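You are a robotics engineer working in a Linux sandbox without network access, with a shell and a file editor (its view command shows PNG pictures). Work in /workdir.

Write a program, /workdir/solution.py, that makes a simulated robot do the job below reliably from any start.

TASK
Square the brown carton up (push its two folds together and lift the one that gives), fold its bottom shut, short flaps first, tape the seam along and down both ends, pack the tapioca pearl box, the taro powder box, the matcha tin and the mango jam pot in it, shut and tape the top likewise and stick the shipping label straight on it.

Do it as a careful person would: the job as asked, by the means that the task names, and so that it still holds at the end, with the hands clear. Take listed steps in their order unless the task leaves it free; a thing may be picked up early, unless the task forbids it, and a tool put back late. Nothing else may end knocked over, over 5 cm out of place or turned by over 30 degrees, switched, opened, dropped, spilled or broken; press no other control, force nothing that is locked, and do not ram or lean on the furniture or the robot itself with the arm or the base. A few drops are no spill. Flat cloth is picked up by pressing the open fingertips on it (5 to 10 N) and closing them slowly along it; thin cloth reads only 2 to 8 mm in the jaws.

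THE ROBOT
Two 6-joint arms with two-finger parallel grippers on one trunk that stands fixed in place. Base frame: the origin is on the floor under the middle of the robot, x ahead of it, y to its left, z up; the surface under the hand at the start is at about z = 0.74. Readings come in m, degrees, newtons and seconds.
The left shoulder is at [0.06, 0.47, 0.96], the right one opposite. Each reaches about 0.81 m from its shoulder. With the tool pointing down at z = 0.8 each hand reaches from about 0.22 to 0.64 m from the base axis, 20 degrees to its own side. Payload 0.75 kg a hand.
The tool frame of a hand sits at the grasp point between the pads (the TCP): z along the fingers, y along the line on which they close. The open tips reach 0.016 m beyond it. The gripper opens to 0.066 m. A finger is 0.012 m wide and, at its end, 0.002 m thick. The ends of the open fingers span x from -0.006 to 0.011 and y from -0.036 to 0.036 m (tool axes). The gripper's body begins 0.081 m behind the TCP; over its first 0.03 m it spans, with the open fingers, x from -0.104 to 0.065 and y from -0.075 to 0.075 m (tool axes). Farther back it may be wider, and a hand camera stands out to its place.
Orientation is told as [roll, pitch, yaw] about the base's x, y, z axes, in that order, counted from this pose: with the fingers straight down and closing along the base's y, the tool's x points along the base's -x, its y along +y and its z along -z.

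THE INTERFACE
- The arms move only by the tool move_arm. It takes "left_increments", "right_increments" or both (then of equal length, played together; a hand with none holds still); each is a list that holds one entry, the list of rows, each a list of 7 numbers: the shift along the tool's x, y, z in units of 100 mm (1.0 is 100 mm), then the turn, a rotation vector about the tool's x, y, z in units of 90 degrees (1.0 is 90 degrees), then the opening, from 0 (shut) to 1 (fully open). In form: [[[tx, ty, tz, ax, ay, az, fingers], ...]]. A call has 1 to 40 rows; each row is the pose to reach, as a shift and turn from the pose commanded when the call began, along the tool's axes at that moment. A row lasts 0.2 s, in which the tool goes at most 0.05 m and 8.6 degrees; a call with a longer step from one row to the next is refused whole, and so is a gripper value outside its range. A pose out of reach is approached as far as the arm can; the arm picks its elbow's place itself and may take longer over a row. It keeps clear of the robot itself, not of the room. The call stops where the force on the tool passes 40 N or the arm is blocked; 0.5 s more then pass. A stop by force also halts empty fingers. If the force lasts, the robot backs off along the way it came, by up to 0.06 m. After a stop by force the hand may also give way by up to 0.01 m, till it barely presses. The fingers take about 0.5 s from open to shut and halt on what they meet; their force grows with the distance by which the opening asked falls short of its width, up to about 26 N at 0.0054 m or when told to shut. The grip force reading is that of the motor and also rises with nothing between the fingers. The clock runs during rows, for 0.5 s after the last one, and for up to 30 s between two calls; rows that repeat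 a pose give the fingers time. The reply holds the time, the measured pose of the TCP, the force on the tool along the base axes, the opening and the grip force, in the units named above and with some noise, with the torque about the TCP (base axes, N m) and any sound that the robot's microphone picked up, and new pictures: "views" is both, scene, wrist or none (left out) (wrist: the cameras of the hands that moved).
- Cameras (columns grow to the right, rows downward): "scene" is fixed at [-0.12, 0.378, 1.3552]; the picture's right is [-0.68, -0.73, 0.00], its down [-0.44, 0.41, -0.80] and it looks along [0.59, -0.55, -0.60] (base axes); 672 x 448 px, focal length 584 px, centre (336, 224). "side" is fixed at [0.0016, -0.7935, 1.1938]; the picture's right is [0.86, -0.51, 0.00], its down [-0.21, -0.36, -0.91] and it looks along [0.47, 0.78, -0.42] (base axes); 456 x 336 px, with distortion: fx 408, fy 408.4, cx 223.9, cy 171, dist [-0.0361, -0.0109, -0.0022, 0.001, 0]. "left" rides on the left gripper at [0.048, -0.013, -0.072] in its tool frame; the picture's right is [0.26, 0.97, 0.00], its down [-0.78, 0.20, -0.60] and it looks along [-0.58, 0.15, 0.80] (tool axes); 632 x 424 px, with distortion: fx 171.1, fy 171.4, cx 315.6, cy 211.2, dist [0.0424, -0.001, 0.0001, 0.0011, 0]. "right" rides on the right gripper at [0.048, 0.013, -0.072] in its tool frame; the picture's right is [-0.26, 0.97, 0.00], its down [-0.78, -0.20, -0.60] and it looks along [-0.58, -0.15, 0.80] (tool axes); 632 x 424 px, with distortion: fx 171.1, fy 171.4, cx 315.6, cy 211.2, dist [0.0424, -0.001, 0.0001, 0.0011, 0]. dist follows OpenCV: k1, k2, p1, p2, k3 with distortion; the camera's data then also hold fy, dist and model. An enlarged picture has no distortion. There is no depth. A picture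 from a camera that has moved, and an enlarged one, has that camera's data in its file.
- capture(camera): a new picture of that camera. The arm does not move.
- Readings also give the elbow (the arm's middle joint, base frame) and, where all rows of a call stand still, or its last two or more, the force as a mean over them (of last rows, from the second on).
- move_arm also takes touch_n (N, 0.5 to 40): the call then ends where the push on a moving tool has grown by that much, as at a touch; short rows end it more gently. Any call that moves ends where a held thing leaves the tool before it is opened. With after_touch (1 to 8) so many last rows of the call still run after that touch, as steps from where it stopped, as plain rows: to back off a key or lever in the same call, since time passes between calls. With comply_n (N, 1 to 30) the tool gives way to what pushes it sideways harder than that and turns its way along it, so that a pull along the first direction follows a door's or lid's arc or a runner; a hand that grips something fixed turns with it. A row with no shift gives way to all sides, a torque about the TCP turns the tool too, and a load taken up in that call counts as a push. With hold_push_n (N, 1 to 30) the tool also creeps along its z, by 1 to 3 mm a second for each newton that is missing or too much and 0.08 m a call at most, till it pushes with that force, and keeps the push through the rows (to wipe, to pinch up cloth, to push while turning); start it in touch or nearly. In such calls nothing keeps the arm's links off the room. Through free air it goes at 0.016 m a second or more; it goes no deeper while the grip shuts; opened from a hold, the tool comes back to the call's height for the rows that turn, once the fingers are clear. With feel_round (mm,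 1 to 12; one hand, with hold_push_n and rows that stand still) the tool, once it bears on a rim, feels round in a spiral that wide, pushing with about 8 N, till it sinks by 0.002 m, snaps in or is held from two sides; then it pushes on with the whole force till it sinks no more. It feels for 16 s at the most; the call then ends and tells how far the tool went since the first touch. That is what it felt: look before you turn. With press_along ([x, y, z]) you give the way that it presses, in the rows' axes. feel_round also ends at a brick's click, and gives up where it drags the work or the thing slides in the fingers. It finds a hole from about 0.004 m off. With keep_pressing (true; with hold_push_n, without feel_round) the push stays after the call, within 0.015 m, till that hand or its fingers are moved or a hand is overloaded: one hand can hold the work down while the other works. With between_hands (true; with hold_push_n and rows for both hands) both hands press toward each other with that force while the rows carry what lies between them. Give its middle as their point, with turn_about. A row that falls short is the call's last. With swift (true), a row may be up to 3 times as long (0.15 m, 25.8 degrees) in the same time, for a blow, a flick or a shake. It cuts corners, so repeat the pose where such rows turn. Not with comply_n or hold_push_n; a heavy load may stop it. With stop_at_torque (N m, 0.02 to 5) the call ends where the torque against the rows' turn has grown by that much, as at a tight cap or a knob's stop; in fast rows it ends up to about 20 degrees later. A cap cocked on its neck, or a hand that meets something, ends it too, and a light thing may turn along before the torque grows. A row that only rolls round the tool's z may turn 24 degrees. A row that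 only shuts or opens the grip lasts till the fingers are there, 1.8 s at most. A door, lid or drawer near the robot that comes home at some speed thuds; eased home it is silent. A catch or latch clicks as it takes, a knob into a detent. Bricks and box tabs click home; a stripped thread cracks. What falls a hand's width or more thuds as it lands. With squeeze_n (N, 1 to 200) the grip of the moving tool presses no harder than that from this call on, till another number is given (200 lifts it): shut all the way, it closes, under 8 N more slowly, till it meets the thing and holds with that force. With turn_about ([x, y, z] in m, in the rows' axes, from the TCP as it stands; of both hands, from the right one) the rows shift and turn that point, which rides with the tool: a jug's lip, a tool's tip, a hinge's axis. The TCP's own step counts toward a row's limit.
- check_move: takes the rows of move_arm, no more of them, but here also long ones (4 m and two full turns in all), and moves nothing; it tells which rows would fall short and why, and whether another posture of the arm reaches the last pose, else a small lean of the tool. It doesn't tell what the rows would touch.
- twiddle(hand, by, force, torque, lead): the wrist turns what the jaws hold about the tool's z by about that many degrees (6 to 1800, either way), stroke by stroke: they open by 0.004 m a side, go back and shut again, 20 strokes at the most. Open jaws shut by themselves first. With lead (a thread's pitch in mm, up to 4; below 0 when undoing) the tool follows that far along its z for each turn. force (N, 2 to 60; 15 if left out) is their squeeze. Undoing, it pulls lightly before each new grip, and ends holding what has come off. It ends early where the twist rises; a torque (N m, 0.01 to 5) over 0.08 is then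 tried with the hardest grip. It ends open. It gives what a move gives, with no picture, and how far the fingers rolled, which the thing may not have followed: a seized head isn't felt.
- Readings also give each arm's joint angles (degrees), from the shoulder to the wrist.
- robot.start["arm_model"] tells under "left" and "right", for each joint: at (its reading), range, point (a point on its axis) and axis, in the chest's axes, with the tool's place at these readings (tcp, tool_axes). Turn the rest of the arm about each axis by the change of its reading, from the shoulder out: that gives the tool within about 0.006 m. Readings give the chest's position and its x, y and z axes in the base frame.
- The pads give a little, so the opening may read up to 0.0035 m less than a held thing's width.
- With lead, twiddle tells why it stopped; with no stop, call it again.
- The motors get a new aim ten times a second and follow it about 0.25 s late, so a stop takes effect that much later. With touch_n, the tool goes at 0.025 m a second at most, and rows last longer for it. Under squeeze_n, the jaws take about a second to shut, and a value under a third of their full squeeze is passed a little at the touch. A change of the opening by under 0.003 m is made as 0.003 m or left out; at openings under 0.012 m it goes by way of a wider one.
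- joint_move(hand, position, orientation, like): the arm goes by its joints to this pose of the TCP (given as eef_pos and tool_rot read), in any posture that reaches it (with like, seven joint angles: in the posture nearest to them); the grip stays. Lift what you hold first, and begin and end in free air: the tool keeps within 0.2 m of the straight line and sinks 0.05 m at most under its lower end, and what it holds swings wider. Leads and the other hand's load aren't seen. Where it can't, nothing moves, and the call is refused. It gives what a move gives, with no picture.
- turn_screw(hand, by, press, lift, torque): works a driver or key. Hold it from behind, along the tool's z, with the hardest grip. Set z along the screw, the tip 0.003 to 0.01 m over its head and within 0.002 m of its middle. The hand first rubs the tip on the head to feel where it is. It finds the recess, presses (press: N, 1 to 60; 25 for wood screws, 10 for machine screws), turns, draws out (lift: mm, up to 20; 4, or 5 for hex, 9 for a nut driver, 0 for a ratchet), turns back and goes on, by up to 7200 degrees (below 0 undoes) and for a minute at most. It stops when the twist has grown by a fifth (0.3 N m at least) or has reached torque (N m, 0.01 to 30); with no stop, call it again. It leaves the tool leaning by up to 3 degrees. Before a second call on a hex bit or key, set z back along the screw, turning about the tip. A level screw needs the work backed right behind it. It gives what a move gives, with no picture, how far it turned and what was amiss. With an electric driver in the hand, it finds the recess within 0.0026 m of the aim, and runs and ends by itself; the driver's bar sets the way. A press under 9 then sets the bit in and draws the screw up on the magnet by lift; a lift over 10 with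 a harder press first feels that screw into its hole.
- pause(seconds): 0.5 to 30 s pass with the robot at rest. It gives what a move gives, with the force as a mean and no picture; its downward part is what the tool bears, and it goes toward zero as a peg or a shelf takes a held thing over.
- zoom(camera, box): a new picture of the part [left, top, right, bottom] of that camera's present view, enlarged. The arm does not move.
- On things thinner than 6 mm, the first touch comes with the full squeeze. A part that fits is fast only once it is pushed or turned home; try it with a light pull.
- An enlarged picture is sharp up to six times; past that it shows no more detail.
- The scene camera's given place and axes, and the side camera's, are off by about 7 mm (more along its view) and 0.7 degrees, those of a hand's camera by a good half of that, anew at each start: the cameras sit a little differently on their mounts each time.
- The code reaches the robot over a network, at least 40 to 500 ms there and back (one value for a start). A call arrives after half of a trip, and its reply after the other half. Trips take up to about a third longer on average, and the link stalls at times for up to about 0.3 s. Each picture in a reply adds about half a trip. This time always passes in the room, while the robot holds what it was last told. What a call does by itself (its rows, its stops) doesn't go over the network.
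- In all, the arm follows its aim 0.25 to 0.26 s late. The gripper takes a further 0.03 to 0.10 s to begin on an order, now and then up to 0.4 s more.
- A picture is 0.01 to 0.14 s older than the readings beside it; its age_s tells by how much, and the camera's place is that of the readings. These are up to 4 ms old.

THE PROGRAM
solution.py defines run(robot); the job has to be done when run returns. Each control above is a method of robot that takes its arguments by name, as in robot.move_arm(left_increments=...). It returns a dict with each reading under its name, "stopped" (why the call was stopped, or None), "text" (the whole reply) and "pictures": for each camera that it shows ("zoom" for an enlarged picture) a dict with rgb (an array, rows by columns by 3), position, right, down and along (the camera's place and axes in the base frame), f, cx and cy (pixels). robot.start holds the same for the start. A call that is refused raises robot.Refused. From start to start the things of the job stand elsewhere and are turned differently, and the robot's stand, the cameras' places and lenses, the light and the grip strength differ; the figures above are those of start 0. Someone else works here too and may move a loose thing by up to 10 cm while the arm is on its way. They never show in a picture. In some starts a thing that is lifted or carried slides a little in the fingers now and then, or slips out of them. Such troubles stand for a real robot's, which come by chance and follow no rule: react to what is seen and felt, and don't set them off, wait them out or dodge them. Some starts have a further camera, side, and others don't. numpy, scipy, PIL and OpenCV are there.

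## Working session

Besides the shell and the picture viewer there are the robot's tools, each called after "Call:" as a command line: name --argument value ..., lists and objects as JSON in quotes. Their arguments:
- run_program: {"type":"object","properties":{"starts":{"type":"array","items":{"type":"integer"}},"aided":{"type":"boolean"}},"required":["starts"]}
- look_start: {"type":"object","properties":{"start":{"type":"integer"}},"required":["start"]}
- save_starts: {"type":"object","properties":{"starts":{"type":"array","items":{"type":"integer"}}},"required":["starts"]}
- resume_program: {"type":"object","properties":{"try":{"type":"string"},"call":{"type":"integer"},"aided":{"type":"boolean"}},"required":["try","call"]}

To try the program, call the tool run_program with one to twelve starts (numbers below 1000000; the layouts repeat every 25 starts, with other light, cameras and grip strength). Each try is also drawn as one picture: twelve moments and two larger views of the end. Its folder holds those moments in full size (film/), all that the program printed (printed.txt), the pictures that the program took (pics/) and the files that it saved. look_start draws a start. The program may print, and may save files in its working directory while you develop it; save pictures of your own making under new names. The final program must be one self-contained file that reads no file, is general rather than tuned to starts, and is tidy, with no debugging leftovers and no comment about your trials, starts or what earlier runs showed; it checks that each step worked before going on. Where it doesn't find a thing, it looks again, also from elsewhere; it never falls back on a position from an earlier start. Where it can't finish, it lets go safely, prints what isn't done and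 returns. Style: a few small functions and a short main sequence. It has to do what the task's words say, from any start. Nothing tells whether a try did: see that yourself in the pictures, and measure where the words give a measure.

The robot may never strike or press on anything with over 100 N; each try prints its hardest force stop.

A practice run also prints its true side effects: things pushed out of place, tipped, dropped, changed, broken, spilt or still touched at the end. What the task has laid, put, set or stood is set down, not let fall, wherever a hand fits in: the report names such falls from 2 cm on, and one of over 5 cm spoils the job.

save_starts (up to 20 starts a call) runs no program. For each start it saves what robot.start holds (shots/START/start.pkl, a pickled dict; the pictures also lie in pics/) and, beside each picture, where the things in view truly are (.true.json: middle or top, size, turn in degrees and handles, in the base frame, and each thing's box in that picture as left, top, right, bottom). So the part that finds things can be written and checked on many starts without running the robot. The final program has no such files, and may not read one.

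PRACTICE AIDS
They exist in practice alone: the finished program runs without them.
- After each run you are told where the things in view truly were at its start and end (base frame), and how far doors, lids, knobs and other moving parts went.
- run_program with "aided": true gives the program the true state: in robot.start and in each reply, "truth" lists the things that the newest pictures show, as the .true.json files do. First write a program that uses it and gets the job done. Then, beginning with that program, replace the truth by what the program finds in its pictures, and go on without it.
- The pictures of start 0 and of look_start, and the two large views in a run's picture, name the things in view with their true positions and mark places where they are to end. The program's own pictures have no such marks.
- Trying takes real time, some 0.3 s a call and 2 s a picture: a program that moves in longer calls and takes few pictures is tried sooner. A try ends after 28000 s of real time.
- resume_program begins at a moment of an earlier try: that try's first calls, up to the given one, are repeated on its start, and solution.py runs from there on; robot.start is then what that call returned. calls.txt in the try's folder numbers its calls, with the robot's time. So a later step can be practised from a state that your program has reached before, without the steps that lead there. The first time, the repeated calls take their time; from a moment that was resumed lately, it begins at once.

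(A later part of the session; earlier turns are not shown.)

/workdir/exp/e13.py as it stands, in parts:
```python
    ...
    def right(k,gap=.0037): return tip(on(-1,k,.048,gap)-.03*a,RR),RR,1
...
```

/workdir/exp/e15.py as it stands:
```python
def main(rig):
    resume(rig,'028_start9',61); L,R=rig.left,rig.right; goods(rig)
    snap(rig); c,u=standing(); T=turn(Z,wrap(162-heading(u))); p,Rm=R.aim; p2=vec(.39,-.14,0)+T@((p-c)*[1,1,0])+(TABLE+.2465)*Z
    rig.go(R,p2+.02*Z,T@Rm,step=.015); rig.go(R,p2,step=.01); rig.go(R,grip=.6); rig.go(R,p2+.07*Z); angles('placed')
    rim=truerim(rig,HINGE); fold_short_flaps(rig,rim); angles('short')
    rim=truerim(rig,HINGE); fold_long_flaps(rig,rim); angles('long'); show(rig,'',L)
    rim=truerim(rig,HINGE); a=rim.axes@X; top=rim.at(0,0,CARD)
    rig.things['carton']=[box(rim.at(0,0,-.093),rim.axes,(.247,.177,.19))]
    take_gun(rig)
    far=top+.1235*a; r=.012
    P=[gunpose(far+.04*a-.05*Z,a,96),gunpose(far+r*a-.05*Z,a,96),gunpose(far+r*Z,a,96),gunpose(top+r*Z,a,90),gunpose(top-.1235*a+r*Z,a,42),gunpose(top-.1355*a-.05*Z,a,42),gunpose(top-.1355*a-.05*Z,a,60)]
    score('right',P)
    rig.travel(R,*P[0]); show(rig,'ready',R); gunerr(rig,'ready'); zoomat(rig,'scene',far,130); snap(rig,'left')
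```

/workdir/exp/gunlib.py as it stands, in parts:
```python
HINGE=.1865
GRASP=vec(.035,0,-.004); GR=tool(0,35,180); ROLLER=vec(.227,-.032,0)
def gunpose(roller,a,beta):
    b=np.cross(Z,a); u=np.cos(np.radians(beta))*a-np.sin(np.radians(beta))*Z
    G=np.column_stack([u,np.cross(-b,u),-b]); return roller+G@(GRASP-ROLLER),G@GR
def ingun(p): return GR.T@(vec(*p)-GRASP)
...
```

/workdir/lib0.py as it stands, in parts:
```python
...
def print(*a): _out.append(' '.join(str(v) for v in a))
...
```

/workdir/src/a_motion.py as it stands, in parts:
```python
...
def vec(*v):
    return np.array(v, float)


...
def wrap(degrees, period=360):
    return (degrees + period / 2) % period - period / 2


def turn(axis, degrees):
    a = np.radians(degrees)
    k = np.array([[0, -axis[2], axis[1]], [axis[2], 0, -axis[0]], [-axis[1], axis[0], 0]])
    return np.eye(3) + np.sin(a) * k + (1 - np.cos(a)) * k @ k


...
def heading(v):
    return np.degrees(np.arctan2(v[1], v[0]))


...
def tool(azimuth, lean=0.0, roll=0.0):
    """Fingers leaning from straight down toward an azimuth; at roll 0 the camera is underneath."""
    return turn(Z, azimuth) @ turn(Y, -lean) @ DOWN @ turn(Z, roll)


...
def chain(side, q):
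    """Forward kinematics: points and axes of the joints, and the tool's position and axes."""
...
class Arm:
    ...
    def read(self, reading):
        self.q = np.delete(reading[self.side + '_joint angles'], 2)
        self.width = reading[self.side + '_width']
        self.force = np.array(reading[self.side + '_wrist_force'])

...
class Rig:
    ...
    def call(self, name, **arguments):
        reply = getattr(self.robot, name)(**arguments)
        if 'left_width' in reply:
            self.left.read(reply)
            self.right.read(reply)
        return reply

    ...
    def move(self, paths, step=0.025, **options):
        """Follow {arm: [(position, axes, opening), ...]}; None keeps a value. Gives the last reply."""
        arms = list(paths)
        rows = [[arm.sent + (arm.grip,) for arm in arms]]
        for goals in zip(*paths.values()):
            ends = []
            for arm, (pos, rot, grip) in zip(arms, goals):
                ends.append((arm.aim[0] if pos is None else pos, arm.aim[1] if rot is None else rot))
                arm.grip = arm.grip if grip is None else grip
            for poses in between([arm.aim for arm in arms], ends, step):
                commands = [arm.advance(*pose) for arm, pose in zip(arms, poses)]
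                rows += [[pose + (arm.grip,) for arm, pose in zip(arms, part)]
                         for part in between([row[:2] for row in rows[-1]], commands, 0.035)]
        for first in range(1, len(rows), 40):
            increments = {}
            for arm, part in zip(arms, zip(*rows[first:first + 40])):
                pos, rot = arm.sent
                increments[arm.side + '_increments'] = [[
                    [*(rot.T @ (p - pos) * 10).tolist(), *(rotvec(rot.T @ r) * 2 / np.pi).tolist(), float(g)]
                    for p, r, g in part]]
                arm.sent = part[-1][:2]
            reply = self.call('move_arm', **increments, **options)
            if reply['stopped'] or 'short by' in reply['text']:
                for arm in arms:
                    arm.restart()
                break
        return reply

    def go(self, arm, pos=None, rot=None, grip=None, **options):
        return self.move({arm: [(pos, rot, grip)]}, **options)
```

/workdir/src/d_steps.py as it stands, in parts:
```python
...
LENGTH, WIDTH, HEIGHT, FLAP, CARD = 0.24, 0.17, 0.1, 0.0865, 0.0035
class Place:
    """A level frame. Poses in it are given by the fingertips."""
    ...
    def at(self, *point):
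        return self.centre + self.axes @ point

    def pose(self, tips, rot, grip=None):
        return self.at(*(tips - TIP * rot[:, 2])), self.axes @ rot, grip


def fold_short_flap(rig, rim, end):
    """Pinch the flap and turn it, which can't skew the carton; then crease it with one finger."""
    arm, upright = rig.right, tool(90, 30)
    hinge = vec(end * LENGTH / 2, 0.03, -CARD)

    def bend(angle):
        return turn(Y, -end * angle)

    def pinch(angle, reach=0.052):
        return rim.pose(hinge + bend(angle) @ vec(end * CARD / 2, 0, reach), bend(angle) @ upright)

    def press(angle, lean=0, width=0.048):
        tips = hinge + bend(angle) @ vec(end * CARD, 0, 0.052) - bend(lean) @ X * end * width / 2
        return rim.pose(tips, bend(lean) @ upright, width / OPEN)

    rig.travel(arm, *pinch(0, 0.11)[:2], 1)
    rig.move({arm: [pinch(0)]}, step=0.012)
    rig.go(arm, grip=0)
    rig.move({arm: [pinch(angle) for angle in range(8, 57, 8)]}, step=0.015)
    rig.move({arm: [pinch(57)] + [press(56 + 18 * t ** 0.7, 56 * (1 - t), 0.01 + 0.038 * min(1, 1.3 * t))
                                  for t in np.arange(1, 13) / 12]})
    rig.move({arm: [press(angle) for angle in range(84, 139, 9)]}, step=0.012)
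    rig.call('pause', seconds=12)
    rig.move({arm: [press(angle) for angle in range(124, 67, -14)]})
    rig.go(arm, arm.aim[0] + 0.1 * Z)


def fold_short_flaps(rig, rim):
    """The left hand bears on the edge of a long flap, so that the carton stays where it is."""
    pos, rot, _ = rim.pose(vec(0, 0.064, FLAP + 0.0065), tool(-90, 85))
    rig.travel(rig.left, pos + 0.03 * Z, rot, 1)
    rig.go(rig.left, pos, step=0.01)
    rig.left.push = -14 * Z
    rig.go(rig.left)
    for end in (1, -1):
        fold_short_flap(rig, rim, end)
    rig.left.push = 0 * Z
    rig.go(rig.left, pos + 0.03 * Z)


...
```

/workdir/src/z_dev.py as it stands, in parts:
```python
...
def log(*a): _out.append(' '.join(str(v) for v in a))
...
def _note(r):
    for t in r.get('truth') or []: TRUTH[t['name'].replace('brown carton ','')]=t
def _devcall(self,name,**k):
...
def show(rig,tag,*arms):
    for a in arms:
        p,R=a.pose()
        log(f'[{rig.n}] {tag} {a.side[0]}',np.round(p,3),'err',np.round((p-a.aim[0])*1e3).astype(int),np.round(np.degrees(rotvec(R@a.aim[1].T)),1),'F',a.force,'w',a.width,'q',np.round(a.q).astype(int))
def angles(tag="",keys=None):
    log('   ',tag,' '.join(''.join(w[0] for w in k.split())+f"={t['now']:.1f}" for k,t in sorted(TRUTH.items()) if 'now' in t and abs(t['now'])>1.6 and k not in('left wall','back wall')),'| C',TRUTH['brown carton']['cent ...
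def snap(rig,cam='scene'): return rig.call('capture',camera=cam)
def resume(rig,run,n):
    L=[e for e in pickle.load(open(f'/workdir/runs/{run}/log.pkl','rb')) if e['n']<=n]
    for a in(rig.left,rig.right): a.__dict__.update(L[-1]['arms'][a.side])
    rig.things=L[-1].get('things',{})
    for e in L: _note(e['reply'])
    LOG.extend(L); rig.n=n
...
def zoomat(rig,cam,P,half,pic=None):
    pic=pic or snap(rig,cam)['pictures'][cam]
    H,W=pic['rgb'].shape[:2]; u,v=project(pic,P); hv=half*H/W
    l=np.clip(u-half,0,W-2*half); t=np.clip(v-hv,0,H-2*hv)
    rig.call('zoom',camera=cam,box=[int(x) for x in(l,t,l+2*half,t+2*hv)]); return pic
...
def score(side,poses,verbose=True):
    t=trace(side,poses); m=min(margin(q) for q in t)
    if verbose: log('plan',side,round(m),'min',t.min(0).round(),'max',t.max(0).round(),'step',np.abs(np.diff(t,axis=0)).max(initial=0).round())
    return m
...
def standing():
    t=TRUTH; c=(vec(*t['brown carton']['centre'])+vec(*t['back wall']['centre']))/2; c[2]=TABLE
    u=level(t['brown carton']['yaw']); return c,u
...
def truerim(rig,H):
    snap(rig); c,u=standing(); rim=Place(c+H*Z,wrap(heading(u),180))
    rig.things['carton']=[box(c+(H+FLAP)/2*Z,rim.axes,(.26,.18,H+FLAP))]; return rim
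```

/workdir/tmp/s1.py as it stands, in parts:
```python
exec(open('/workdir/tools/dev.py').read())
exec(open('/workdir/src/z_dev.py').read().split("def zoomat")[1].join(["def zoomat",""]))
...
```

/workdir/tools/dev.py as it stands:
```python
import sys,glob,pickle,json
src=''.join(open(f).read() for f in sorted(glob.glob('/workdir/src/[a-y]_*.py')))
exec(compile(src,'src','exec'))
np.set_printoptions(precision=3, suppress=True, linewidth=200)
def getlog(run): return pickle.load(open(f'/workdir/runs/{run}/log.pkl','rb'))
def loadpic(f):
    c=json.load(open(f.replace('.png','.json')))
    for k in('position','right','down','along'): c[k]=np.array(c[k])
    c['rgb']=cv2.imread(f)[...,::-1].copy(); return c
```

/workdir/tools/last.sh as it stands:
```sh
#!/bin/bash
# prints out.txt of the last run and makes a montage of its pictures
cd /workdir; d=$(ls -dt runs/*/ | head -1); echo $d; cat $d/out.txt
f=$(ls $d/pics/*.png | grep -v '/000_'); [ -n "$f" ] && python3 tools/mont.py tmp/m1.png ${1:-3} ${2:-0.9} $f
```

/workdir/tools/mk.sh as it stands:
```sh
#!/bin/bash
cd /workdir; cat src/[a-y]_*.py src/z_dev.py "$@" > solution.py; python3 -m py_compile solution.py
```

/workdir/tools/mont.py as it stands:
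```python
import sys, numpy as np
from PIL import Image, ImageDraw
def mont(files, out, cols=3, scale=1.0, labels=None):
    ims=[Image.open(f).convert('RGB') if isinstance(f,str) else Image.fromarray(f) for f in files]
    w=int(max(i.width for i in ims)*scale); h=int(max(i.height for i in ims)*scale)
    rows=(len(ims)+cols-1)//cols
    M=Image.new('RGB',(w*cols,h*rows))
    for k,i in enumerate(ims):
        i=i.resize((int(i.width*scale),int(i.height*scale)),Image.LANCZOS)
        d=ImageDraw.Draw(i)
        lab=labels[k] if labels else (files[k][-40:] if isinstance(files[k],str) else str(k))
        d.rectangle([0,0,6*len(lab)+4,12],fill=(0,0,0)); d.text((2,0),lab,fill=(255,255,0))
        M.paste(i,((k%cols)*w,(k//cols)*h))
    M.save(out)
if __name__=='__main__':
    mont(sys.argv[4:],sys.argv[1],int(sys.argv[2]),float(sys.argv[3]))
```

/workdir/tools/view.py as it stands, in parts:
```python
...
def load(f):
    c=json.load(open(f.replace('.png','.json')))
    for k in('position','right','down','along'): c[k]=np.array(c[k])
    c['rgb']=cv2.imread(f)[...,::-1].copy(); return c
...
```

```bash
cd /workdir; cat > tools/hist.py <<'EOF'
# usage: hist.py RUN first last : angles and tracking per call
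import sys
exec(open('/workdir/tools/dev.py').read())
import glob
L=pickle.load(open(glob.glob(f'/workdir/runs/{sys.argv[1]}*/log.pkl')[0],'rb'))
for e in L:
    if not int(sys.argv[2])<=e['n']<=int(sys.argv[3]) or 'left_width' not in e['reply'] or e['name']=='capture': continue
    T={t['name'].replace('brown carton ',''):t for t in e['reply'].get('truth',[])}
    s=' '.join(''.join(w[0] for w in k.split())+f"={t['now']:.0f}" for k,t in sorted(T.items()) if 'now' in t and abs(t['now'])>1.6 and k not in('left wall','back wall'))
    if 'brown carton' in T: s+=f" C{T['brown carton']['centre']} {T['brown carton']['yaw']:.0f}"
    for side,a in e['arms'].items():
        if side+'_increments' in e['args'] or len(sys.argv)>4:
            p,R=chain(side,a['q']+a['offset'])[2:]
            s+=f" |{side[0]} {np.round(p,3)} e{np.round((p-a['aim'][0])*1e3).astype(int)} F{np.round(a['force']).astype(int)} w{a['width']*1e3:.0f}"
    print(e['n'],s)
EOF
python3 tools/hist.py 042 68 79 both;  python3 tools/hist.py 036 69 77 both
```

```text
68 rw=82 C[0.433, -0.062, 0.876] 161 |l [ 0.397 -0.061  1.078] e[-23   3  28] F[-4  4  0] w66 |r [ 0.353 -0.216  1.061] e[-2  0  4] F[ 2  1 -1] w40
69 rw=82 C[0.433, -0.062, 0.876] 161 |l [ 0.42  -0.063  1.052] e[1 0 1] F[-5  5  0] w66 |r [ 0.353 -0.216  1.061] e[-2  0  4] F[ 0  1 -1] w40
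70 rw=82 C[0.433, -0.062, 0.876] 161 |l [ 0.419 -0.062  1.022] e[0 1 2] F[1 0 3] w66 |r [ 0.353 -0.216  1.061] e[-2  0  4] F[ 1  1 -1] w40
71 rw=82 C[0.433, -0.062, 0.876] 161 |l [ 0.42  -0.062  1.022] e[0 1 1] F[-4  3 17] w66 |r [ 0.353 -0.216  1.061] e[-3  0  4] F[ 1  2 -1] w40
72 rw=82 C[0.433, -0.063, 0.876] 161 |l [ 0.42  -0.063  1.023] e[1 1 2] F[-4  3 16] w66 |r [ 0.517 -0.157  1.048] e[1 0 1] F[-4 -2 -1] w66
73 rw=82 C[0.433, -0.063, 0.876] 161 |l [ 0.42  -0.063  1.022] e[1 1 1] F[-3  2 17] w66 |r [ 0.517 -0.158  0.989] e[1 0 0] F[0 0 1] w66
74 fbf=-2 ftf=-3 lbf=2 rw=86 C[0.432, -0.066, 0.876] 161 |l [ 0.419 -0.063  1.022] e[0 0 1] F[-2  1 17] w66 |r [ 0.521 -0.163  0.986] e[ 5 -5 -2] F[2 0 3] w3
75 fbf=-5 ftf=-6 lbf=53 rw=87 C[0.429, -0.071, 0.876] 160 |l [ 0.419 -0.064  1.022] e[-1 -1  1] F[-3  0 18] w66 |r [ 0.47  -0.149  0.959] e[ 7 -9 -2] F[ 3 -1  1] w3
76 fbf=-6 ftf=-7 lbf=48 rw=82 C[0.429, -0.073, 0.876] 160 |l [ 0.42  -0.064  1.021] e[0 0 0] F[-3  4 17] w66 |r [ 0.461 -0.143  0.97 ] e[16 -9 15] F[ 2 -4 10] w48
77 fbf=-8 ftf=-8 lbf=51 rw=82 C[0.429, -0.074, 0.876] 160 |l [ 0.42  -0.063  1.021] e[0 1 0] F[-2  4 16] w66 |r [ 0.482 -0.145  0.947] e[26 -8 46] F[ -5 -10  28] w49
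78 fbf=-8 ftf=-8 lbf=51 rw=82 C[0.429, -0.073, 0.876] 160 |l [ 0.421 -0.062  1.021] e[1 1 0] F[-4  5 16] w66 |r [ 0.483 -0.145  0.946] e[27 -8 45] F[-4 -8 31] w50
79 fbf=-9 ftf=-16 lbf=43 rw=77 C[0.418, -0.085, 0.874] 159 |l [ 0.411 -0.069  1.019] e[-9 -6 -2] F[0 0 5] w66 |r [ 0.462 -0.149  0.964] e[ 15 -14   4] F[ 0 -1  0] w47
69 rw=82 C[0.465, -0.069, 0.876] 165 |l [ 0.462 -0.074  1.023] e[-2  0  2] F[-4  4 18] w66 |r [ 0.37  -0.217  1.056] e[-3  0  5] F[1 1 0] w33
71 rw=82 C[0.465, -0.069, 0.876] 165 |l [ 0.462 -0.074  1.023] e[-1  0  2] F[-1  1 17] w66 |r [ 0.565 -0.162  1.045] e[-1  0  2] F[-6 -3 -2] w66
72 rw=82 C[0.465, -0.069, 0.876] 165 |l [ 0.462 -0.074  1.023] e[-1  0  2] F[-1  1 18] w66 |r [ 0.566 -0.162  0.986] e[ 0  0 -3] F[8 4 1] w66
73 rw=90 C[0.465, -0.069, 0.876] 165 |l [ 0.462 -0.074  1.023] e[-1  0  2] F[-2  1 18] w66 |r [ 0.566 -0.162  0.987] e[ 0  0 -2] F[6 2 0] w3
74 ftf=-2 lbf=51 rw=89 C[0.464, -0.07, 0.876] 165 |l [ 0.462 -0.074  1.023] e[-1  0  2] F[-1  2 18] w66 |r [ 0.513 -0.148  0.961] e[ 0  0 -1] F[-1 -1  3] w3
75 fbf=-2 ftf=-3 lbf=58 rw=87 C[0.464, -0.072, 0.876] 165 |l [ 0.462 -0.074  1.023] e[-1  0  2] F[-1  2 16] w66 |r [ 0.501 -0.145  0.963] e[ 7 -3  8] F[ 0 -2  3] w48
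76 lbf=133 C[0.464, -0.07, 0.876] 165 |l [ 0.462 -0.074  1.023] e[-1  0  2] F[-1  1 18] w66 |r [ 0.502 -0.142  0.904] e[-3  4  3] F[-7 -2  4] w47
```

```bash
cd /workdir; python3 - <<'EOF'
s=open('src/d_steps.py').read()
a=s.index("    rig.move({arm: [pinch(57)]"); e=s.index("def fold_short_flaps")
s=s[:a]+"""    arm.push = rim.axes @ bend(60) @ X * -end * 4
    rig.move({arm: [pinch(57)] + [press(56 + 18 * t ** 0.7, 56 * (1 - t), 0.01 + 0.038 * min(1, 1.3 * t))
                                  for t in np.arange(1, 13) / 12]})
    arm.push = -5 * Z
    rig.move({arm: [press(angle) for angle in range(84, 139, 9)]}, step=0.012)
    rig.call('pause', seconds=12)
    arm.push = 0 * Z
    rig.move({arm: [press(angle) for angle in range(124, 67, -14)]})
    rig.go(arm, arm.aim[0] + 0.1 * Z)


"""+s[e:]
s=s.replace("reach=0.052):\n        return rim.pose(hinge","reach=0.056):\n        return rim.pose(hinge").replace("vec(end * CARD, 0, 0.052)","vec(end * CARD, 0, 0.056)").replace("for end in (1, -1):","for end in (-1, 1):")
open('src/d_steps.py','w').write(s)
s=open('src/z_dev.py').read()
s=s.replace("snap(rig); c,u=standing(); rim=Place(c+H*Z,wrap(heading(u),180))","""snap(rig); c,u=standing(); rim=Place(c+H*Z,wrap(heading(u),180))
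    w=max((vec(*TRUTH[k]['centre']) for k in('brown carton','back wall')),key=lambda p:p[1]); rim.centre[:2]=(w-.08675*rim.axes@Y)[:2]""")
open('src/z_dev.py','w').write(s)
s=open('exp/e15.py').read()
a=s.index("    resume("); e=s.index("    rim=truerim(rig,HINGE); fold_short")
s=s[:a]+"    resume(rig,'042_start9',66); L,R=rig.left,rig.right\n"+s[e:]
open('exp/e15.py','w').write(s)
EOF
tools/mk.sh exp/gunlib.py exp/e15.py; sed -n 62,68p runs/042_start9/calls.txt
```

```text
62 131.9 s capture
63 139.4 s move_arm
64 140.9 s move_arm
65 142.2 s move_arm
66 143.9 s move_arm
67 144.3 s capture
68 153.4 s move_arm
```

Call:
resume_program --try "042_start9" --call 66 --aided true

```text
start 9: the program ran to its end; ended at 332 s after 68 calls; force stops 0; side effects: parcel back bottom is still touched; parcel front bottom is still touched; parcel gun is still touched; parcel gun does not stay where it was left; picture: runs/043_start9/film.png
truly, at the start (base frame, m): brown carton middle [0.39, -0.105, 0.742], turned -90.0 degrees; tapioca pearl box middle [0.25, 0.088, 0.76], turned -162.0 degrees; brown carton inside top [0.345, -0.105, 0.828], turned -90.0 degrees; taro powder box middle [0.399, 0.269, 0.758], turned 6.0 degrees; matcha tin middle [0.445, 0.09, 0.76], turned -90.0 degrees; mango jam pot middle [0.379, 0.181, 0.76], turned -120.0 degrees; shipping label middle [0.555, 0.14, 0.815], turned -90.0 degrees; brown carton left bottom flap middle [0.3, -0.07, 0.749], turned to 0.0 degrees (shut 90.0, open 0.0); brown carton front bottom flap middle [0.296, -0.105, 0.742], turned to 0.0 degrees (shut 90.0, open 0.0); brown carton left wall middle [0.39, -0.07, 0.749], turned to 2.0 degrees (shut 90.0, open 0.0); label feeder middle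 [0.581, 0.14, 0.777], turned -90.0 degrees; brown carton back bottom flap middle [0.296, -0.275, 0.752], turned to 0.0 degrees (shut 90.0, open 0.0); brown carton left top flap middle [0.48, -0.07, 0.749], turned to 0.0 degrees (shut 90.0, open 0.0); brown carton back wall middle [0.39, -0.275, 0.752], turned to 178.0 degrees (shut 90.0, open 0.0); brown carton front top flap middle [0.484, -0.105, 0.742], turned to 0.0 degrees (shut 90.0, open 0.0); brown carton right bottom flap middle [0.3, -0.31, 0.745], turned to -0.0 degrees (shut 90.0, open 0.0)
truly, at the end (base frame, m): brown carton middle [0.433, -0.076, 0.876], turned 161.0 degrees; tapioca pearl box middle [0.25, 0.088, 0.76], turned -162.0 degrees; brown carton inside top [0.405, -0.158, 0.921], turned 161.0 degrees; taro powder box middle [0.399, 0.269, 0.758], turned 6.0 degrees; matcha tin middle [0.445, 0.09, 0.76], turned -90.0 degrees; mango jam pot middle [0.379, 0.181, 0.76], turned -120.0 degrees; shipping label middle [0.555, 0.14, 0.815], turned -90.0 degrees; brown carton right bottom flap middle [0.329, -0.133, 0.921], turned to 92.9 degrees (shut 90.0, open 0.0); brown carton right wall middle [0.288, -0.118, 0.876], turned to 89.1 degrees (shut 90.0, open 0.0); brown carton front bottom flap middle [0.419, -0.117, 0.927], turned to 90.4 degrees (shut 90.0, open 0.0); red tape gun middle [0.622, -0.219, 1.006], turned 90.0 degrees; brown carton back bottom flap middle [0.388, -0.199, 0.927], turned to 90.4 degrees (shut 90.0, open 0.0); brown carton back wall middle [0.374, -0.24, 0.876], turned to 90.9 degrees (shut 90.0, open 0.0); brown carton left bottom flap middle [0.478, -0.183, 0.922], turned to 92.0 degrees (shut 90.0, open 0.0); brown carton right top flap middle [0.288, -0.118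, 0.786], turned to 0.0 degrees (shut 90.0, open 0.0); brown carton front top flap middle [0.434, -0.074, 0.783], turned to -3.9 degrees (shut 90.0, open 0.0)
truly, parts that move: brown carton left bottom flap turns from 90 (shut) to 0 (open) degrees: 0 at the start, 0 to 137.2 on the way, 92 at the end; brown carton front bottom flap turns from 90 (shut) to 0 (open) degrees: 0 at the start, -2.9 to 90.4 on the way, 90.4 at the end; brown carton left wall turns from 90 (shut) to 0 (open) degrees: 2 at the start, 2 to 92.8 on the way, 89.1 at the end; brown carton back bottom flap turns from 90 (shut) to 0 (open) degrees: 0 at the start, -2.5 to 90.4 on the way, 90.4 at the end; brown carton left top flap turns from 90 (shut) to 0 (open) degrees: 0 at the start, 0 to 1.3 on the way, 1.1 at the end; brown carton back wall turns from 90 (shut) to 0 (open) degrees: 178 at the start, 87.2 to 178 on the way, 90.9 at the end; brown carton front top flap turns from 90 (shut) to 0 (open) degrees: 0 at the start, -4 to 0.6 on the way, -3.9 at the end; brown carton right bottom flap turns from 90 (shut) to 0 (open) degrees: -0 at the start, -0 to 142.3 on the way, 92.9 at the end
```

```bash
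cd /workdir; tools/last.sh 3 0.7; python3 tools/hist.py 043 72 88
```

```text
runs/043_start9/
    short lbf=83.2 rbf=86.2 rw=88.5 | C [0.433, -0.065, 0.876] 161.0 90
    long bbf=90.4 btf=4.8 fbf=90.4 ftf=-3.9 lbf=92.0 rbf=92.9 rw=89.1 | C [0.433, -0.076, 0.876] 161.0 90
[117]  l [ 0.334 -0.112  0.944] err [2 3 1] [ 0.6 -0.1  0.1] F [-1.5  3.8 20.8] w 0.0658 q [65 36 68 -5 37  9]
   gun before handle [  4.  -1. -87.] centre [ 97.  16. -86.]
   gun at handle [3. 0. 1.] centre [96. 18.  2.]
[124] gripped r [ 0.359 -0.543  0.764] err [-1  0 -1] [ 0.2  0.  -0.1] F [-2.1  0.3  1.9] w 0.0218 q [-26  19 150 131  28  14]
plan right 9 min [-26.   5.  70.  -6.  14.  13.] max [ -4.  33. 151. 132. 101. 166.] step 47.0
[125] lifted r [ 0.36  -0.544  0.855] err [ 0 -2  0] [-0.3 -0.2  0.1] F [ 0.7 -0.6 -6.5] w 0.0218 q [-26  -5 149  73  21  75]
   gun lifted handle [ 5. -1. 13.] centre [ 96.  16. -13.]
   gun 5s handle [ 6. -2. 13.] centre [ 96.  15. -14.]
plan right 17 min [ 10. -20.  56. -87.  22. -70.] max [ 96.  33. 129.  53.  73.  59.] step 25.0
[130] ready r [ 0.609 -0.225  1.066] err [-1 -1 -2] [-0.5  0.1  0. ] F [ 0.5  0.2 -2.2] w 0.0218 q [ 10  33  56  50  71 -67]
   gun ready handle [ 3. -1. 13.] centre [ 92.  17. -14.]
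72 rw=82 C[0.433, -0.062, 0.876] 161 |r [ 0.296 -0.083  1.044] e[-1  0 -3] F[0 0 1] w66
73 rw=82 C[0.433, -0.062, 0.876] 161 |r [ 0.297 -0.083  0.99 ] e[ 0  1 -3] F[0 1 2] w66
74 rw=89 C[0.433, -0.062, 0.876] 161 |r [ 0.296 -0.084  0.988] e[ 0  0 -5] F[-2 -1  1] w3
75 rbf=51 rw=91 C[0.433, -0.063, 0.876] 161 |r [ 0.35  -0.102  0.962] e[-2  1 -1] F[-5 -3  0] w3
76 rbf=59 rw=93 C[0.434, -0.062, 0.876] 161 |r [ 0.365 -0.105  0.965] e[-7  4  9] F[-5  0 10] w49
77 rbf=139 rw=92 C[0.434, -0.064, 0.876] 161 |r [ 0.361 -0.109  0.893] e[ 2 -4 -4] F[2 0 4] w47
78 rbf=142 rw=92 C[0.433, -0.064, 0.876] 161
79 rbf=86 rw=91 C[0.434, -0.064, 0.876] 161 |r [ 0.371 -0.109  0.962] e[2 0 1] F[ 1  0 -3] w48
80 rbf=86 rw=91 C[0.434, -0.064, 0.876] 161 |r [ 0.369 -0.109  1.061] e[0 0 0] F[ 1  1 -2] w48
81 rbf=86 rw=91 C[0.434, -0.064, 0.876] 161 |r [ 0.527 -0.165  1.047] e[ 0 -2  1] F[-6 -3 -2] w66
82 rbf=86 rw=91 C[0.434, -0.064, 0.876] 161 |r [ 0.527 -0.165  0.994] e[ 0 -2  1] F[1 0 2] w66
83 rbf=86 rw=91 C[0.434, -0.064, 0.876] 161 |r [ 0.528 -0.164  0.991] e[ 1 -2 -2] F[-2 -1  2] w3
84 fbf=-3 ftf=-3 lbf=52 rbf=86 rw=88 C[0.433, -0.067, 0.876] 161 |r [ 0.472 -0.147  0.962] e[ 0 -3 -2] F[0 0 2] w3
85 fbf=-2 ftf=-2 lbf=72 rbf=86 rw=88 C[0.433, -0.066, 0.876] 161 |r [ 0.454 -0.139  0.956] e[ 1 -1  0] F[ 0 -3  3] w48
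86 fbf=-3 ftf=-2 lbf=137 rbf=86 C[0.433, -0.066, 0.876] 161 |r [ 0.459 -0.139  0.892] e[-5  3 -6] F[-5 -3  3] w47
87 fbf=-3 ftf=-2 lbf=137 rbf=86 C[0.433, -0.066, 0.876] 161
88 fbf=-3 ftf=-2 lbf=83 rbf=86 rw=89 C[0.433, -0.066, 0.876] 161 |r [ 0.455 -0.137  0.961] e[0 1 0] F[ 0  0 -3] w47
```

```bash
cd /workdir; cat >> exp/gunlib.py <<'EOF'
def regrasp(rig):
    """in-hand pose from the truth"""
    global GR,GRASP
    snap(rig,'right'); t=TRUTH['red tape gun']; p,Rm=rig.right.pose(); G=Rm@GR.T
    h=vec(*t['handles'][0]); d=G.T@(vec(*t['centre'])-h); k=np.degrees(np.arctan2(-d[2],d[0]))
    G=G@turn(Y,k); GR=G.T@Rm; GRASP=G.T@(p-h); log('sag',k,GRASP); R=rig.right
    R.weight=(3.,ingun((.11,.01,0))); R.point=ingun(ROLLER)
def rollerat(rig,rim,tag):
    snap(rig,'right'); t=TRUTH['red tape gun']; p,Rm=rig.right.pose(); G=Rm@GR.T
    h=vec(*t['handles'][0]); d=G.T@(vec(*t['centre'])-h); k=np.degrees(np.arctan2(-d[2],d[0])); j=np.degrees(np.arctan2(d[1],d[0]))-10.6
    r=h+G@turn(Y,k)@turn(Z,j)@ROLLER
    log('  ',tag,'roller',np.round(rim.axes.T@(r-rim.centre)*1e3),'slip',np.round(G.T@(h-p)*1e3+GRASP*1e3),round(k),round(j),'F',rig.right.force, 'w',rig.right.width)
EOF
cat > exp/e16.py <<'EOF'
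def main(rig):
    resume(rig,'043_start9',131); L,R=rig.left,rig.right
    c,u=standing(); rim=Place(c+(HINGE+CARD)*Z,wrap(heading(u),180)); a=rim.axes@X
    regrasp(rig); E=.1235+.012
    def run_(pts,push,tag,step=.008):
        R.push=rim.axes@push; rig.move({R:[(*gunpose(rim.at(x,0,z),a,beta),None) for x,z,beta in pts]},step=step); rollerat(rig,rim,tag); angles()
    score('right',[gunpose(rim.at(x,0,z),a,beta) for x,z,beta in((E+.02,-.05,96),(E,-.05,96),(E,0,96))])
    run_([(E+.015,-.05,96)],0*X,'near'); zoomat(rig,'scene',rim.at(E,0,-.03),70)
    run_([(E,-.05,96)],-3*X,'touch',.004); zoomat(rig,'scene',rim.at(E,0,-.03),70)
    run_([(E,0,96)],-3*X+Z,'up'); zoomat(rig,'scene',rim.at(E,0,-.03),70)
    run_([(E-.0035,.0085,96),(E-.012,.012,96)],-2*X-2*Z,'edge')
    run_([(.0,.012,90)],-X-5*Z,'top'); zoomat(rig,'scene',rim.at(.06,0,0),110); snap(rig,'left')
    for k,t in TRUTH.items():
        if 'tape' in k: log(t)
EOF
tools/mk.sh exp/gunlib.py exp/e16.py; tail -6 runs/043_start9/calls.txt
```

```text
129 327.4 s move_arm
130 329.5 s move_arm
131 329.8 s capture
132 330.4 s capture
133 330.9 s zoom
134 331.5 s capture
```

Call:
resume_program --try "043_start9" --call 131 --aided true

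```text
start 9: the program ran to its end; ended at 352 s after 20 calls; force stops 0; side effects: parcel back bottom is still touched; parcel front bottom is still touched; parcel gun is still touched; picture: runs/044_start9/film.png
truly, at the start (base frame, m): brown carton middle [0.39, -0.105, 0.742], turned -90.0 degrees; tapioca pearl box middle [0.25, 0.088, 0.76], turned -162.0 degrees; brown carton inside top [0.345, -0.105, 0.828], turned -90.0 degrees; taro powder box middle [0.399, 0.269, 0.758], turned 6.0 degrees; matcha tin middle [0.445, 0.09, 0.76], turned -90.0 degrees; mango jam pot middle [0.379, 0.181, 0.76], turned -120.0 degrees; shipping label middle [0.555, 0.14, 0.815], turned -90.0 degrees; brown carton left bottom flap middle [0.3, -0.07, 0.749], turned to 0.0 degrees (shut 90.0, open 0.0); brown carton front bottom flap middle [0.296, -0.105, 0.742], turned to 0.0 degrees (shut 90.0, open 0.0); brown carton left wall middle [0.39, -0.07, 0.749], turned to 2.0 degrees (shut 90.0, open 0.0); label feeder middle [0.581, 0.14, 0.777], turned -90.0 degrees; brown carton back bottom flap middle [0.296, -0.275, 0.752], turned to 0.0 degrees (shut 90.0, open 0.0); brown carton left top flap middle [0.48, -0.07, 0.749], turned to 0.0 degrees (shut 90.0, open 0.0); brown carton back wall middle [0.39, -0.275, 0.752], turned to 178.0 degrees (shut 90.0, open 0.0); brown carton front top flap middle [0.484, -0.105, 0.742], turned to 0.0 degrees (shut 90.0, open 0.0); brown carton right bottom flap middle [0.3, -0.31, 0.745], turned to -0.0 degrees (shut 90.0, open 0.0)
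truly, at the end (base frame, m): brown carton middle [0.423, -0.088, 0.879], turned 158.0 degrees; tapioca pearl box middle [0.25, 0.088, 0.76], turned -162.0 degrees; brown carton inside top [0.389, -0.168, 0.924], turned 158.0 degrees; taro powder box middle [0.399, 0.269, 0.758], turned 6.0 degrees; matcha tin middle [0.445, 0.09, 0.76], turned -90.0 degrees; mango jam pot middle [0.379, 0.181, 0.76], turned -120.0 degrees; shipping label middle [0.555, 0.14, 0.815], turned -90.0 degrees; brown carton right bottom flap middle [0.315, -0.138, 0.921], turned to 92.8 degrees (shut 90.0, open 0.0); brown carton right wall middle [0.277, -0.122, 0.875], turned to 89.2 degrees (shut 90.0, open 0.0); brown carton front bottom flap middle [0.406, -0.127, 0.929], turned to 90.4 degrees (shut 90.0, open 0.0); red tape gun middle [0.498, -0.214, 1.08], turned -40.0 degrees; brown carton back bottom flap middle [0.371, -0.207, 0.929], turned to 90.4 degrees (shut 90.0, open 0.0); brown carton back wall middle [0.356, -0.248, 0.879], turned to 90.8 degrees (shut 90.0, open 0.0); brown carton left bottom flap middle [0.461, -0.197, 0.927], turned to 91.9 degrees (shut 90.0, open 0.0); brown carton right top flap middle [0.279, -0.123, 0.785], turned to 0.0 degrees (shut 90.0, open 0.0); brown carton front top flap middle [0.429, -0.083, 0.786], turned to -9.2 degrees (shut 90.0, open 0.0)
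truly, parts that move: brown carton left bottom flap turns from 90 (shut) to 0 (open) degrees: 0 at the start, 0 to 137.2 on the way, 91.9 at the end; brown carton front bottom flap turns from 90 (shut) to 0 (open) degrees: 0 at the start, -2.9 to 90.4 on the way, 90.4 at the end; brown carton left wall turns from 90 (shut) to 0 (open) degrees: 2 at the start, 2 to 92.8 on the way, 89.1 at the end; brown carton back bottom flap turns from 90 (shut) to 0 (open) degrees: 0 at the start, -2.5 to 90.4 on the way, 90.4 at the end; brown carton left top flap turns from 90 (shut) to 0 (open) degrees: 0 at the start, 0 to 1.3 on the way, 1.1 at the end; brown carton back wall turns from 90 (shut) to 0 (open) degrees: 178 at the start, 87.2 to 178 on the way, 90.8 at the end; brown carton front top flap turns from 90 (shut) to 0 (open) degrees: 0 at the start, -9.4 to 0.6 on the way, -9.2 at the end; brown carton right bottom flap turns from 90 (shut) to 0 (open) degrees: -0 at the start, -0 to 142.3 on the way, 92.8 at the end
```

```bash
cd /workdir; cat > tools/last.sh <<'EOF'
#!/bin/bash
# prints out.txt of the last run and makes a montage of its pictures (pattern in $3)
cd /workdir; d=$(ls -dt runs/*/ | head -1); echo $d; cat $d/out.txt
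f=$(ls $d/pics/*.png | grep -v '/000_' | grep -E "${3:-.}"); [ -n "$f" ] && python3 tools/mont.py tmp/m1.png ${1:-3} ${2:-0.9} $f
EOF
tools/last.sh 3 0.7 'zoom|left'
```

```text
runs/044_start9/
sag 16.91897299414556 [ 0.0355  0.0015 -0.0066]
plan right -2 min [ 14.  35.  18.  34.  82. -53.] max [ 15.  44.  45.  34.  97. -43.] step 18.0
   near roller [152.  -4. -50.] slip [-1.  0.  2.] 0 0 F [-9.4 -2.5 -6.5] w 0.0218
     bbf=90.4 btf=4.8 fbf=90.4 ftf=-3.9 lbf=92.0 rbf=92.9 rw=89.1 | C [0.433, -0.076, 0.876] 161.0 90
   touch roller [137.  -5. -57.] slip [-0. -1.  3.] 0 1 F [13.8  1.6 -0.3] w 0.0218
     bbf=90.4 btf=4.8 fbf=90.4 ftf=-3.9 lbf=92.0 rbf=92.9 rw=89.1 | C [0.433, -0.076, 0.876] 161.0 90
   up roller [136.  -5.   1.] slip [-1. -1.  3.] 0 1 F [-2.2 -2.  -5.1] w 0.0218
     bbf=90.4 btf=4.7 fbf=90.4 ftf=-3.9 lbf=92.0 rbf=92.9 rw=89.1 | C [0.433, -0.076, 0.876] 161.0 90
[145] TEXT heard: rip
   edge roller [134.  -7.   5.] slip [ 1. -0.  3.] 0 1 F [10.6  0.9  1.1] w 0.0218
     bbf=90.4 btf=4.7 fbf=90.4 ftf=-3.9 lbf=92.0 rbf=92.9 rw=89.1 | C [0.433, -0.076, 0.876] 161.0 90
   top roller [119. -42.   8.] slip [ 5. -5. -1.] -6 18 F [15.9 -0.8 -1.3] w 0.0321
     bbf=90.4 btf=8.6 fbf=90.4 ftf=-9.4 lbf=92.0 rbf=92.9 rw=89.2 | C [0.423, -0.088, 0.879] 158.0 90
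{'name': 'red tape gun', 'centre': [0.498, -0.214, 1.079], 'size': [0.307, 0.125, 0.058], 'yaw': -40.0, 'tilt': 71, 'foot_top_z': [0.913, 1.246], 'handles': [[0.448, -0.188, 1.157]]}
```

View /workdir/tmp/m1.png

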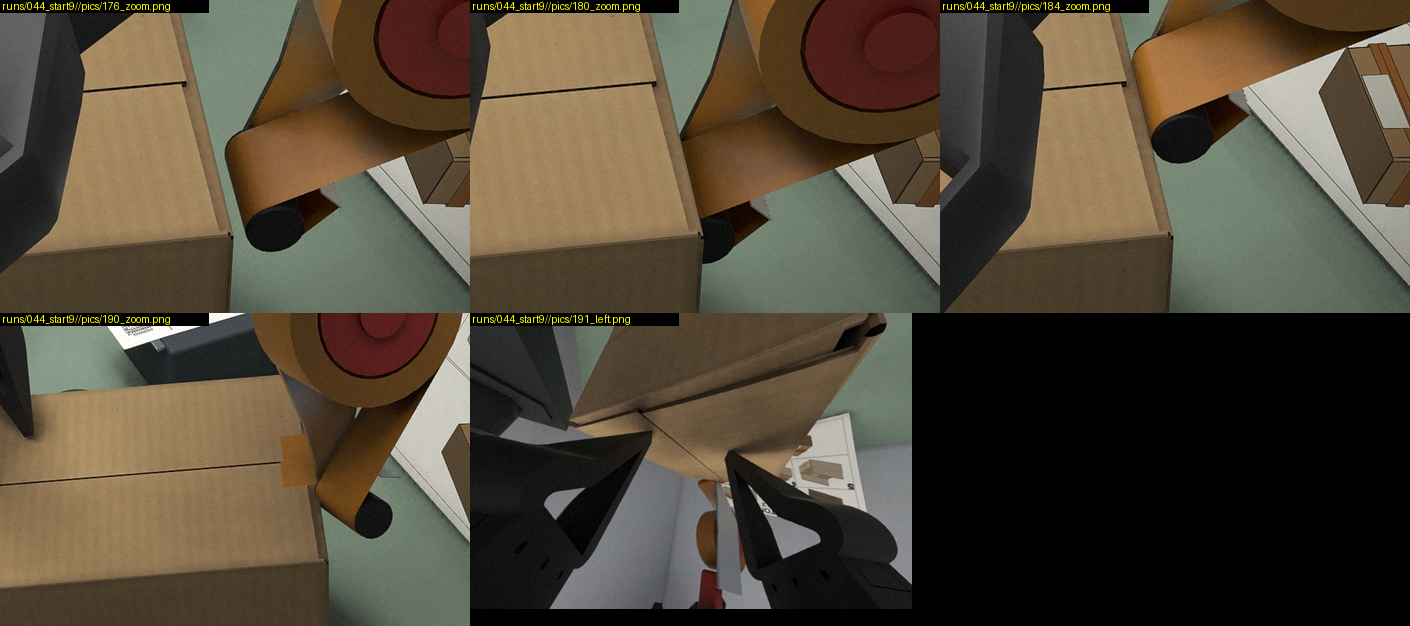

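```bash
cd /workdir; python3 - <<'EOF'
s=open('exp/e16.py').read()
a=s.index("    score('right'")
s=s[:a]+"""    run_([(E+.015,-.05,94)],0*X,'near')
    run_([(E,-.05,94)],-2*X,'touch',.004)
    run_([(E,0,94)],-2*X+Z,'up')
    run_([(E-.001,.01,94),(E-.008,.018,92),(E-.02,.017,90)],-X+Z,'edge'); zoomat(rig,'scene',rim.at(E,0,0),70)
    run_([(E-.024,.012,90)],-X-3*Z,'down')
    run_([(.07,.012,85)],-1.5*X-4*Z,'top'); run_([(.01,.012,85)],-1.5*X-4*Z,'top'); zoomat(rig,'scene',rim.at(.06,0,0),110)
    L.push=0*Z; rig.go(L); rig.go(L,L.aim[0]+.02*Z,step=.005); angles('released'); zoomat(rig,'scene',rim.at(.0,0,0),130)
    for k,t in TRUTH.items():
        if 'tape' in k: log(t)
"""
open('exp/e16.py','w').write(s)
EOF
tools/mk.sh exp/gunlib.py exp/e16.py
```

```text
(no output)
```

Call:
resume_program --try "043_start9" --call 131 --aided true

```text
start 9: the program ran to its end; ended at 357 s after 23 calls; force stops 0; side effects: parcel gun is still touched; picture: runs/045_start9/film.png
truly, at the start (base frame, m): brown carton middle [0.39, -0.105, 0.742], turned -90.0 degrees; tapioca pearl box middle [0.25, 0.088, 0.76], turned -162.0 degrees; brown carton inside top [0.345, -0.105, 0.828], turned -90.0 degrees; taro powder box middle [0.399, 0.269, 0.758], turned 6.0 degrees; matcha tin middle [0.445, 0.09, 0.76], turned -90.0 degrees; mango jam pot middle [0.379, 0.181, 0.76], turned -120.0 degrees; shipping label middle [0.555, 0.14, 0.815], turned -90.0 degrees; brown carton left bottom flap middle [0.3, -0.07, 0.749], turned to 0.0 degrees (shut 90.0, open 0.0); brown carton front bottom flap middle [0.296, -0.105, 0.742], turned to 0.0 degrees (shut 90.0, open 0.0); brown carton left wall middle [0.39, -0.07, 0.749], turned to 2.0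 degrees (shut 90.0, open 0.0); label feeder middle [0.581, 0.14, 0.777], turned -90.0 degrees; brown carton back bottom flap middle [0.296, -0.275, 0.752], turned to 0.0 degrees (shut 90.0, open 0.0); brown carton left top flap middle [0.48, -0.07, 0.749], turned to 0.0 degrees (shut 90.0, open 0.0); brown carton back wall middle [0.39, -0.275, 0.752], turned to 178.0 degrees (shut 90.0, open 0.0); brown carton front top flap middle [0.484, -0.105, 0.742], turned to 0.0 degrees (shut 90.0, open 0.0); brown carton right bottom flap middle [0.3, -0.31, 0.745], turned to -0.0 degrees (shut 90.0, open 0.0)
truly, at the end (base frame, m): brown carton middle [0.434, -0.074, 0.876], turned 161.0 degrees; tapioca pearl box middle [0.25, 0.088, 0.76], turned -162.0 degrees; brown carton inside top [0.405, -0.156, 0.921], turned 161.0 degrees; taro powder box middle [0.399, 0.269, 0.758], turned 6.0 degrees; matcha tin middle [0.445, 0.09, 0.76], turned -90.0 degrees; mango jam pot middle [0.379, 0.181, 0.76], turned -120.0 degrees; shipping label middle [0.555, 0.14, 0.815], turned -90.0 degrees; brown carton right bottom flap middle [0.33, -0.131, 0.922], turned to 92.1 degrees (shut 90.0, open 0.0); red tape gun middle [0.446, -0.175, 1.086], turned -20.0 degrees; brown carton front bottom flap middle [0.42, -0.115, 0.927], turned to 90.3 degrees (shut 90.0, open 0.0); brown carton right wall middle [0.289, -0.116, 0.876], turned to 89.1 degrees (shut 90.0, open 0.0); brown carton back bottom flap middle [0.389, -0.197, 0.927], turned to 90.4 degrees (shut 90.0, open 0.0); brown carton back wall middle [0.375, -0.237, 0.876], turned to 90.9 degrees (shut 90.0, open 0.0); brown carton left bottom flap middle [0.479, -0.181, 0.922], turned to 91.4 degrees (shut 90.0, open 0.0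); brown carton right top flap middle [0.289, -0.116, 0.786], turned to 0.0 degrees (shut 90.0, open 0.0); brown carton front top flap middle [0.434, -0.073, 0.783], turned to -2.2 degrees (shut 90.0, open 0.0)
truly, parts that move: brown carton left bottom flap turns from 90 (shut) to 0 (open) degrees: 0 at the start, 0 to 92 on the way, 91.4 at the end; brown carton front bottom flap turns from 90 (shut) to 0 (open) degrees: 0 at the start, 0 to 90.4 on the way, 90.3 at the end; brown carton left wall turns from 90 (shut) to 0 (open) degrees: 2 at the start, 2 to 2 on the way, 2 at the end; brown carton back bottom flap turns from 90 (shut) to 0 (open) degrees: 0 at the start, 0 to 90.4 on the way, 90.4 at the end; brown carton left top flap turns from 90 (shut) to 0 (open) degrees: 0 at the start, 0 to 0 on the way, 0 at the end; brown carton back wall turns from 90 (shut) to 0 (open) degrees: 178 at the start, 90.9 to 178 on the way, 90.9 at the end; brown carton front top flap turns from 90 (shut) to 0 (open) degrees: 0 at the start, -4.4 to 0 on the way, -2.2 at the end; brown carton right bottom flap turns from 90 (shut) to 0 (open) degrees: -0 at the start, -0 to 92.9 on the way, 92.1 at the end
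```

```bash
cd /workdir; tools/last.sh 3 0.7 'zoom|left'
```

```text
runs/045_start9/
sag 16.91897299414556 [ 0.0355  0.0015 -0.0066]
   near roller [154.  -6. -52.] slip [0. 1. 2.] 0 1 F [-9.1 -3.5 -7.3] w 0.0218
     bbf=90.4 btf=4.8 fbf=90.4 ftf=-3.9 lbf=92.0 rbf=92.9 rw=89.1 | C [0.433, -0.076, 0.876] 161.0 90
   touch roller [136.  -6. -56.] slip [-0.  1.  2.] 0 0 F [12.5  3.  -0.7] w 0.0218
     bbf=90.4 btf=4.8 fbf=90.4 ftf=-3.9 lbf=92.0 rbf=92.9 rw=89.1 | C [0.433, -0.076, 0.876] 161.0 90
   up roller [137.  -7.   0.] slip [ 0. -0.  3.] 0 1 F [-6.7 -2.7 -7.8] w 0.0218
     bbf=90.4 btf=4.8 fbf=90.4 ftf=-3.9 lbf=92.0 rbf=92.9 rw=89.1 | C [0.433, -0.076, 0.876] 161.0 90
[139] TEXT heard: rip
   edge roller [114.  -2.  18.] slip [ 0. -0.  2.] 0 0 F [9.6 3.1 2.9] w 0.0218
     bbf=90.4 btf=4.8 fbf=90.4 ftf=-3.9 lbf=91.9 rbf=92.9 rw=89.1 | C [0.433, -0.076, 0.876] 161.0 90
   down roller [113.  -0.  18.] slip [0. 1. 3.] 0 1 F [8.9 2.3 7. ] w 0.0218
     bbf=90.4 btf=4.8 fbf=90.4 ftf=-3.8 lbf=91.9 rbf=92.9 rw=89.1 | C [0.433, -0.076, 0.876] 161.0 90
[145] TEXT heard: rip
   top roller [70. -1. 18.] slip [0. 1. 2.] 0 0 F [6.6 2.1 7.6] w 0.0218
     bbf=90.4 btf=4.8 fbf=90.4 ftf=-3.8 lbf=91.9 rbf=92.9 rw=89.1 | C [0.433, -0.076, 0.876] 161.0 90
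[147] TEXT heard: rip, rip
   top roller [ 9. -2. 18.] slip [0. 2. 3.] 0 0 F [5.1 1.9 6.8] w 0.0218
     bbf=90.4 btf=4.8 fbf=90.4 ftf=-3.8 lbf=91.9 rbf=92.9 rw=89.1 | C [0.433, -0.076, 0.876] 161.0 90
    released bbf=90.4 btf=4.8 fbf=90.4 ftf=-2.2 lbf=91.6 rbf=92.4 rw=89.1 | C [0.434, -0.074, 0.876] 161.0 90
{'name': 'red tape gun', 'centre': [0.446, -0.175, 1.086], 'size': [0.307, 0.125, 0.058], 'yaw': -20.0, 'tilt': 90, 'foot_top_z': [0.927, 1.244], 'handles': [[0.422, -0.167, 1.177]]}
```

View /workdir/tmp/m1.png

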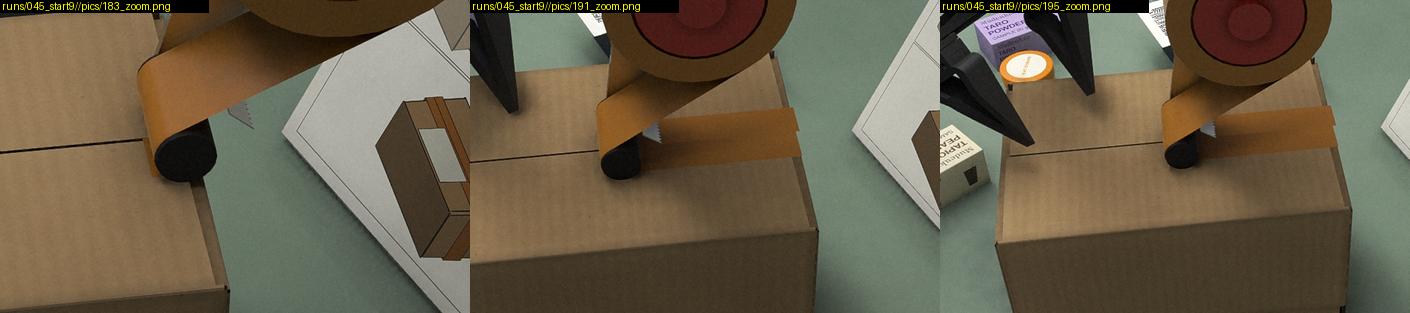

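```bash
cd /workdir
sed -i 's/ROLLER=vec(.227/ROLLER=vec(.233/' exp/gunlib.py
cat > exp/e17.py <<'EOF'
def main(rig):
    resume(rig,'045_start9',152); L,R=rig.left,rig.right
    c,u=standing(); rim=Place(c+(HINGE+CARD)*Z,wrap(heading(u),180)); a=rim.axes@X
    regrasp(rig); E=.1235+.012
    def run_(pts,push,tag,step=.008):
        R.push=rim.axes@push; rig.move({R:[(*gunpose(rim.at(x,0,z),a,beta),None) for x,z,beta in pts]},step=step); rollerat(rig,rim,tag); angles()
    hold=lambda y,z:rim.pose(vec(-.0,y,z),tool(-90,65),1)
    rig.go(L,L.aim[0]+.02*Z+.1*rim.axes@Y); rig.move({L:[hold(.13,.03),hold(.06,.015),hold(.06,0)]},step=.015); L.push=-15*Z; rig.go(L); show(rig,'hold',L)
    run_([(-.06,.012,80),(-.11,.012,45)],-1.5*X-4*Z,'top')
    run_([(-.122,.012,42),(-.132,.009,42),(-E,0,42),(-E,-.008,42)],X-Z,'edge')
    run_([(-E,-.05,42)],3*X-Z,'down'); zoomat(rig,'scene',rim.at(-.1,0,0),130)
    for beta in(50,58,66,75):
        run_([(-E-.026*max(0,np.sin(np.radians(beta))-np.sin(np.radians(48)))-.011*max(0,np.cos(np.radians(48))-np.cos(np.radians(beta))),-.05,beta)],3*X,f'tilt{beta}')
    zoomat(rig,'scene',rim.at(-.12,0,-.03),80)
    run_([(-E-.05,-.06,75)],0*X,'off'); zoomat(rig,'scene',rim.at(-.1,0,0),130)
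EOF
tools/mk.sh exp/gunlib.py exp/e17.py; tail -5 runs/045_start9/calls.txt
```

```text
150 352.5 s zoom
151 354.1 s move_arm
152 356.0 s move_arm
153 356.4 s capture
154 356.9 s zoom
```

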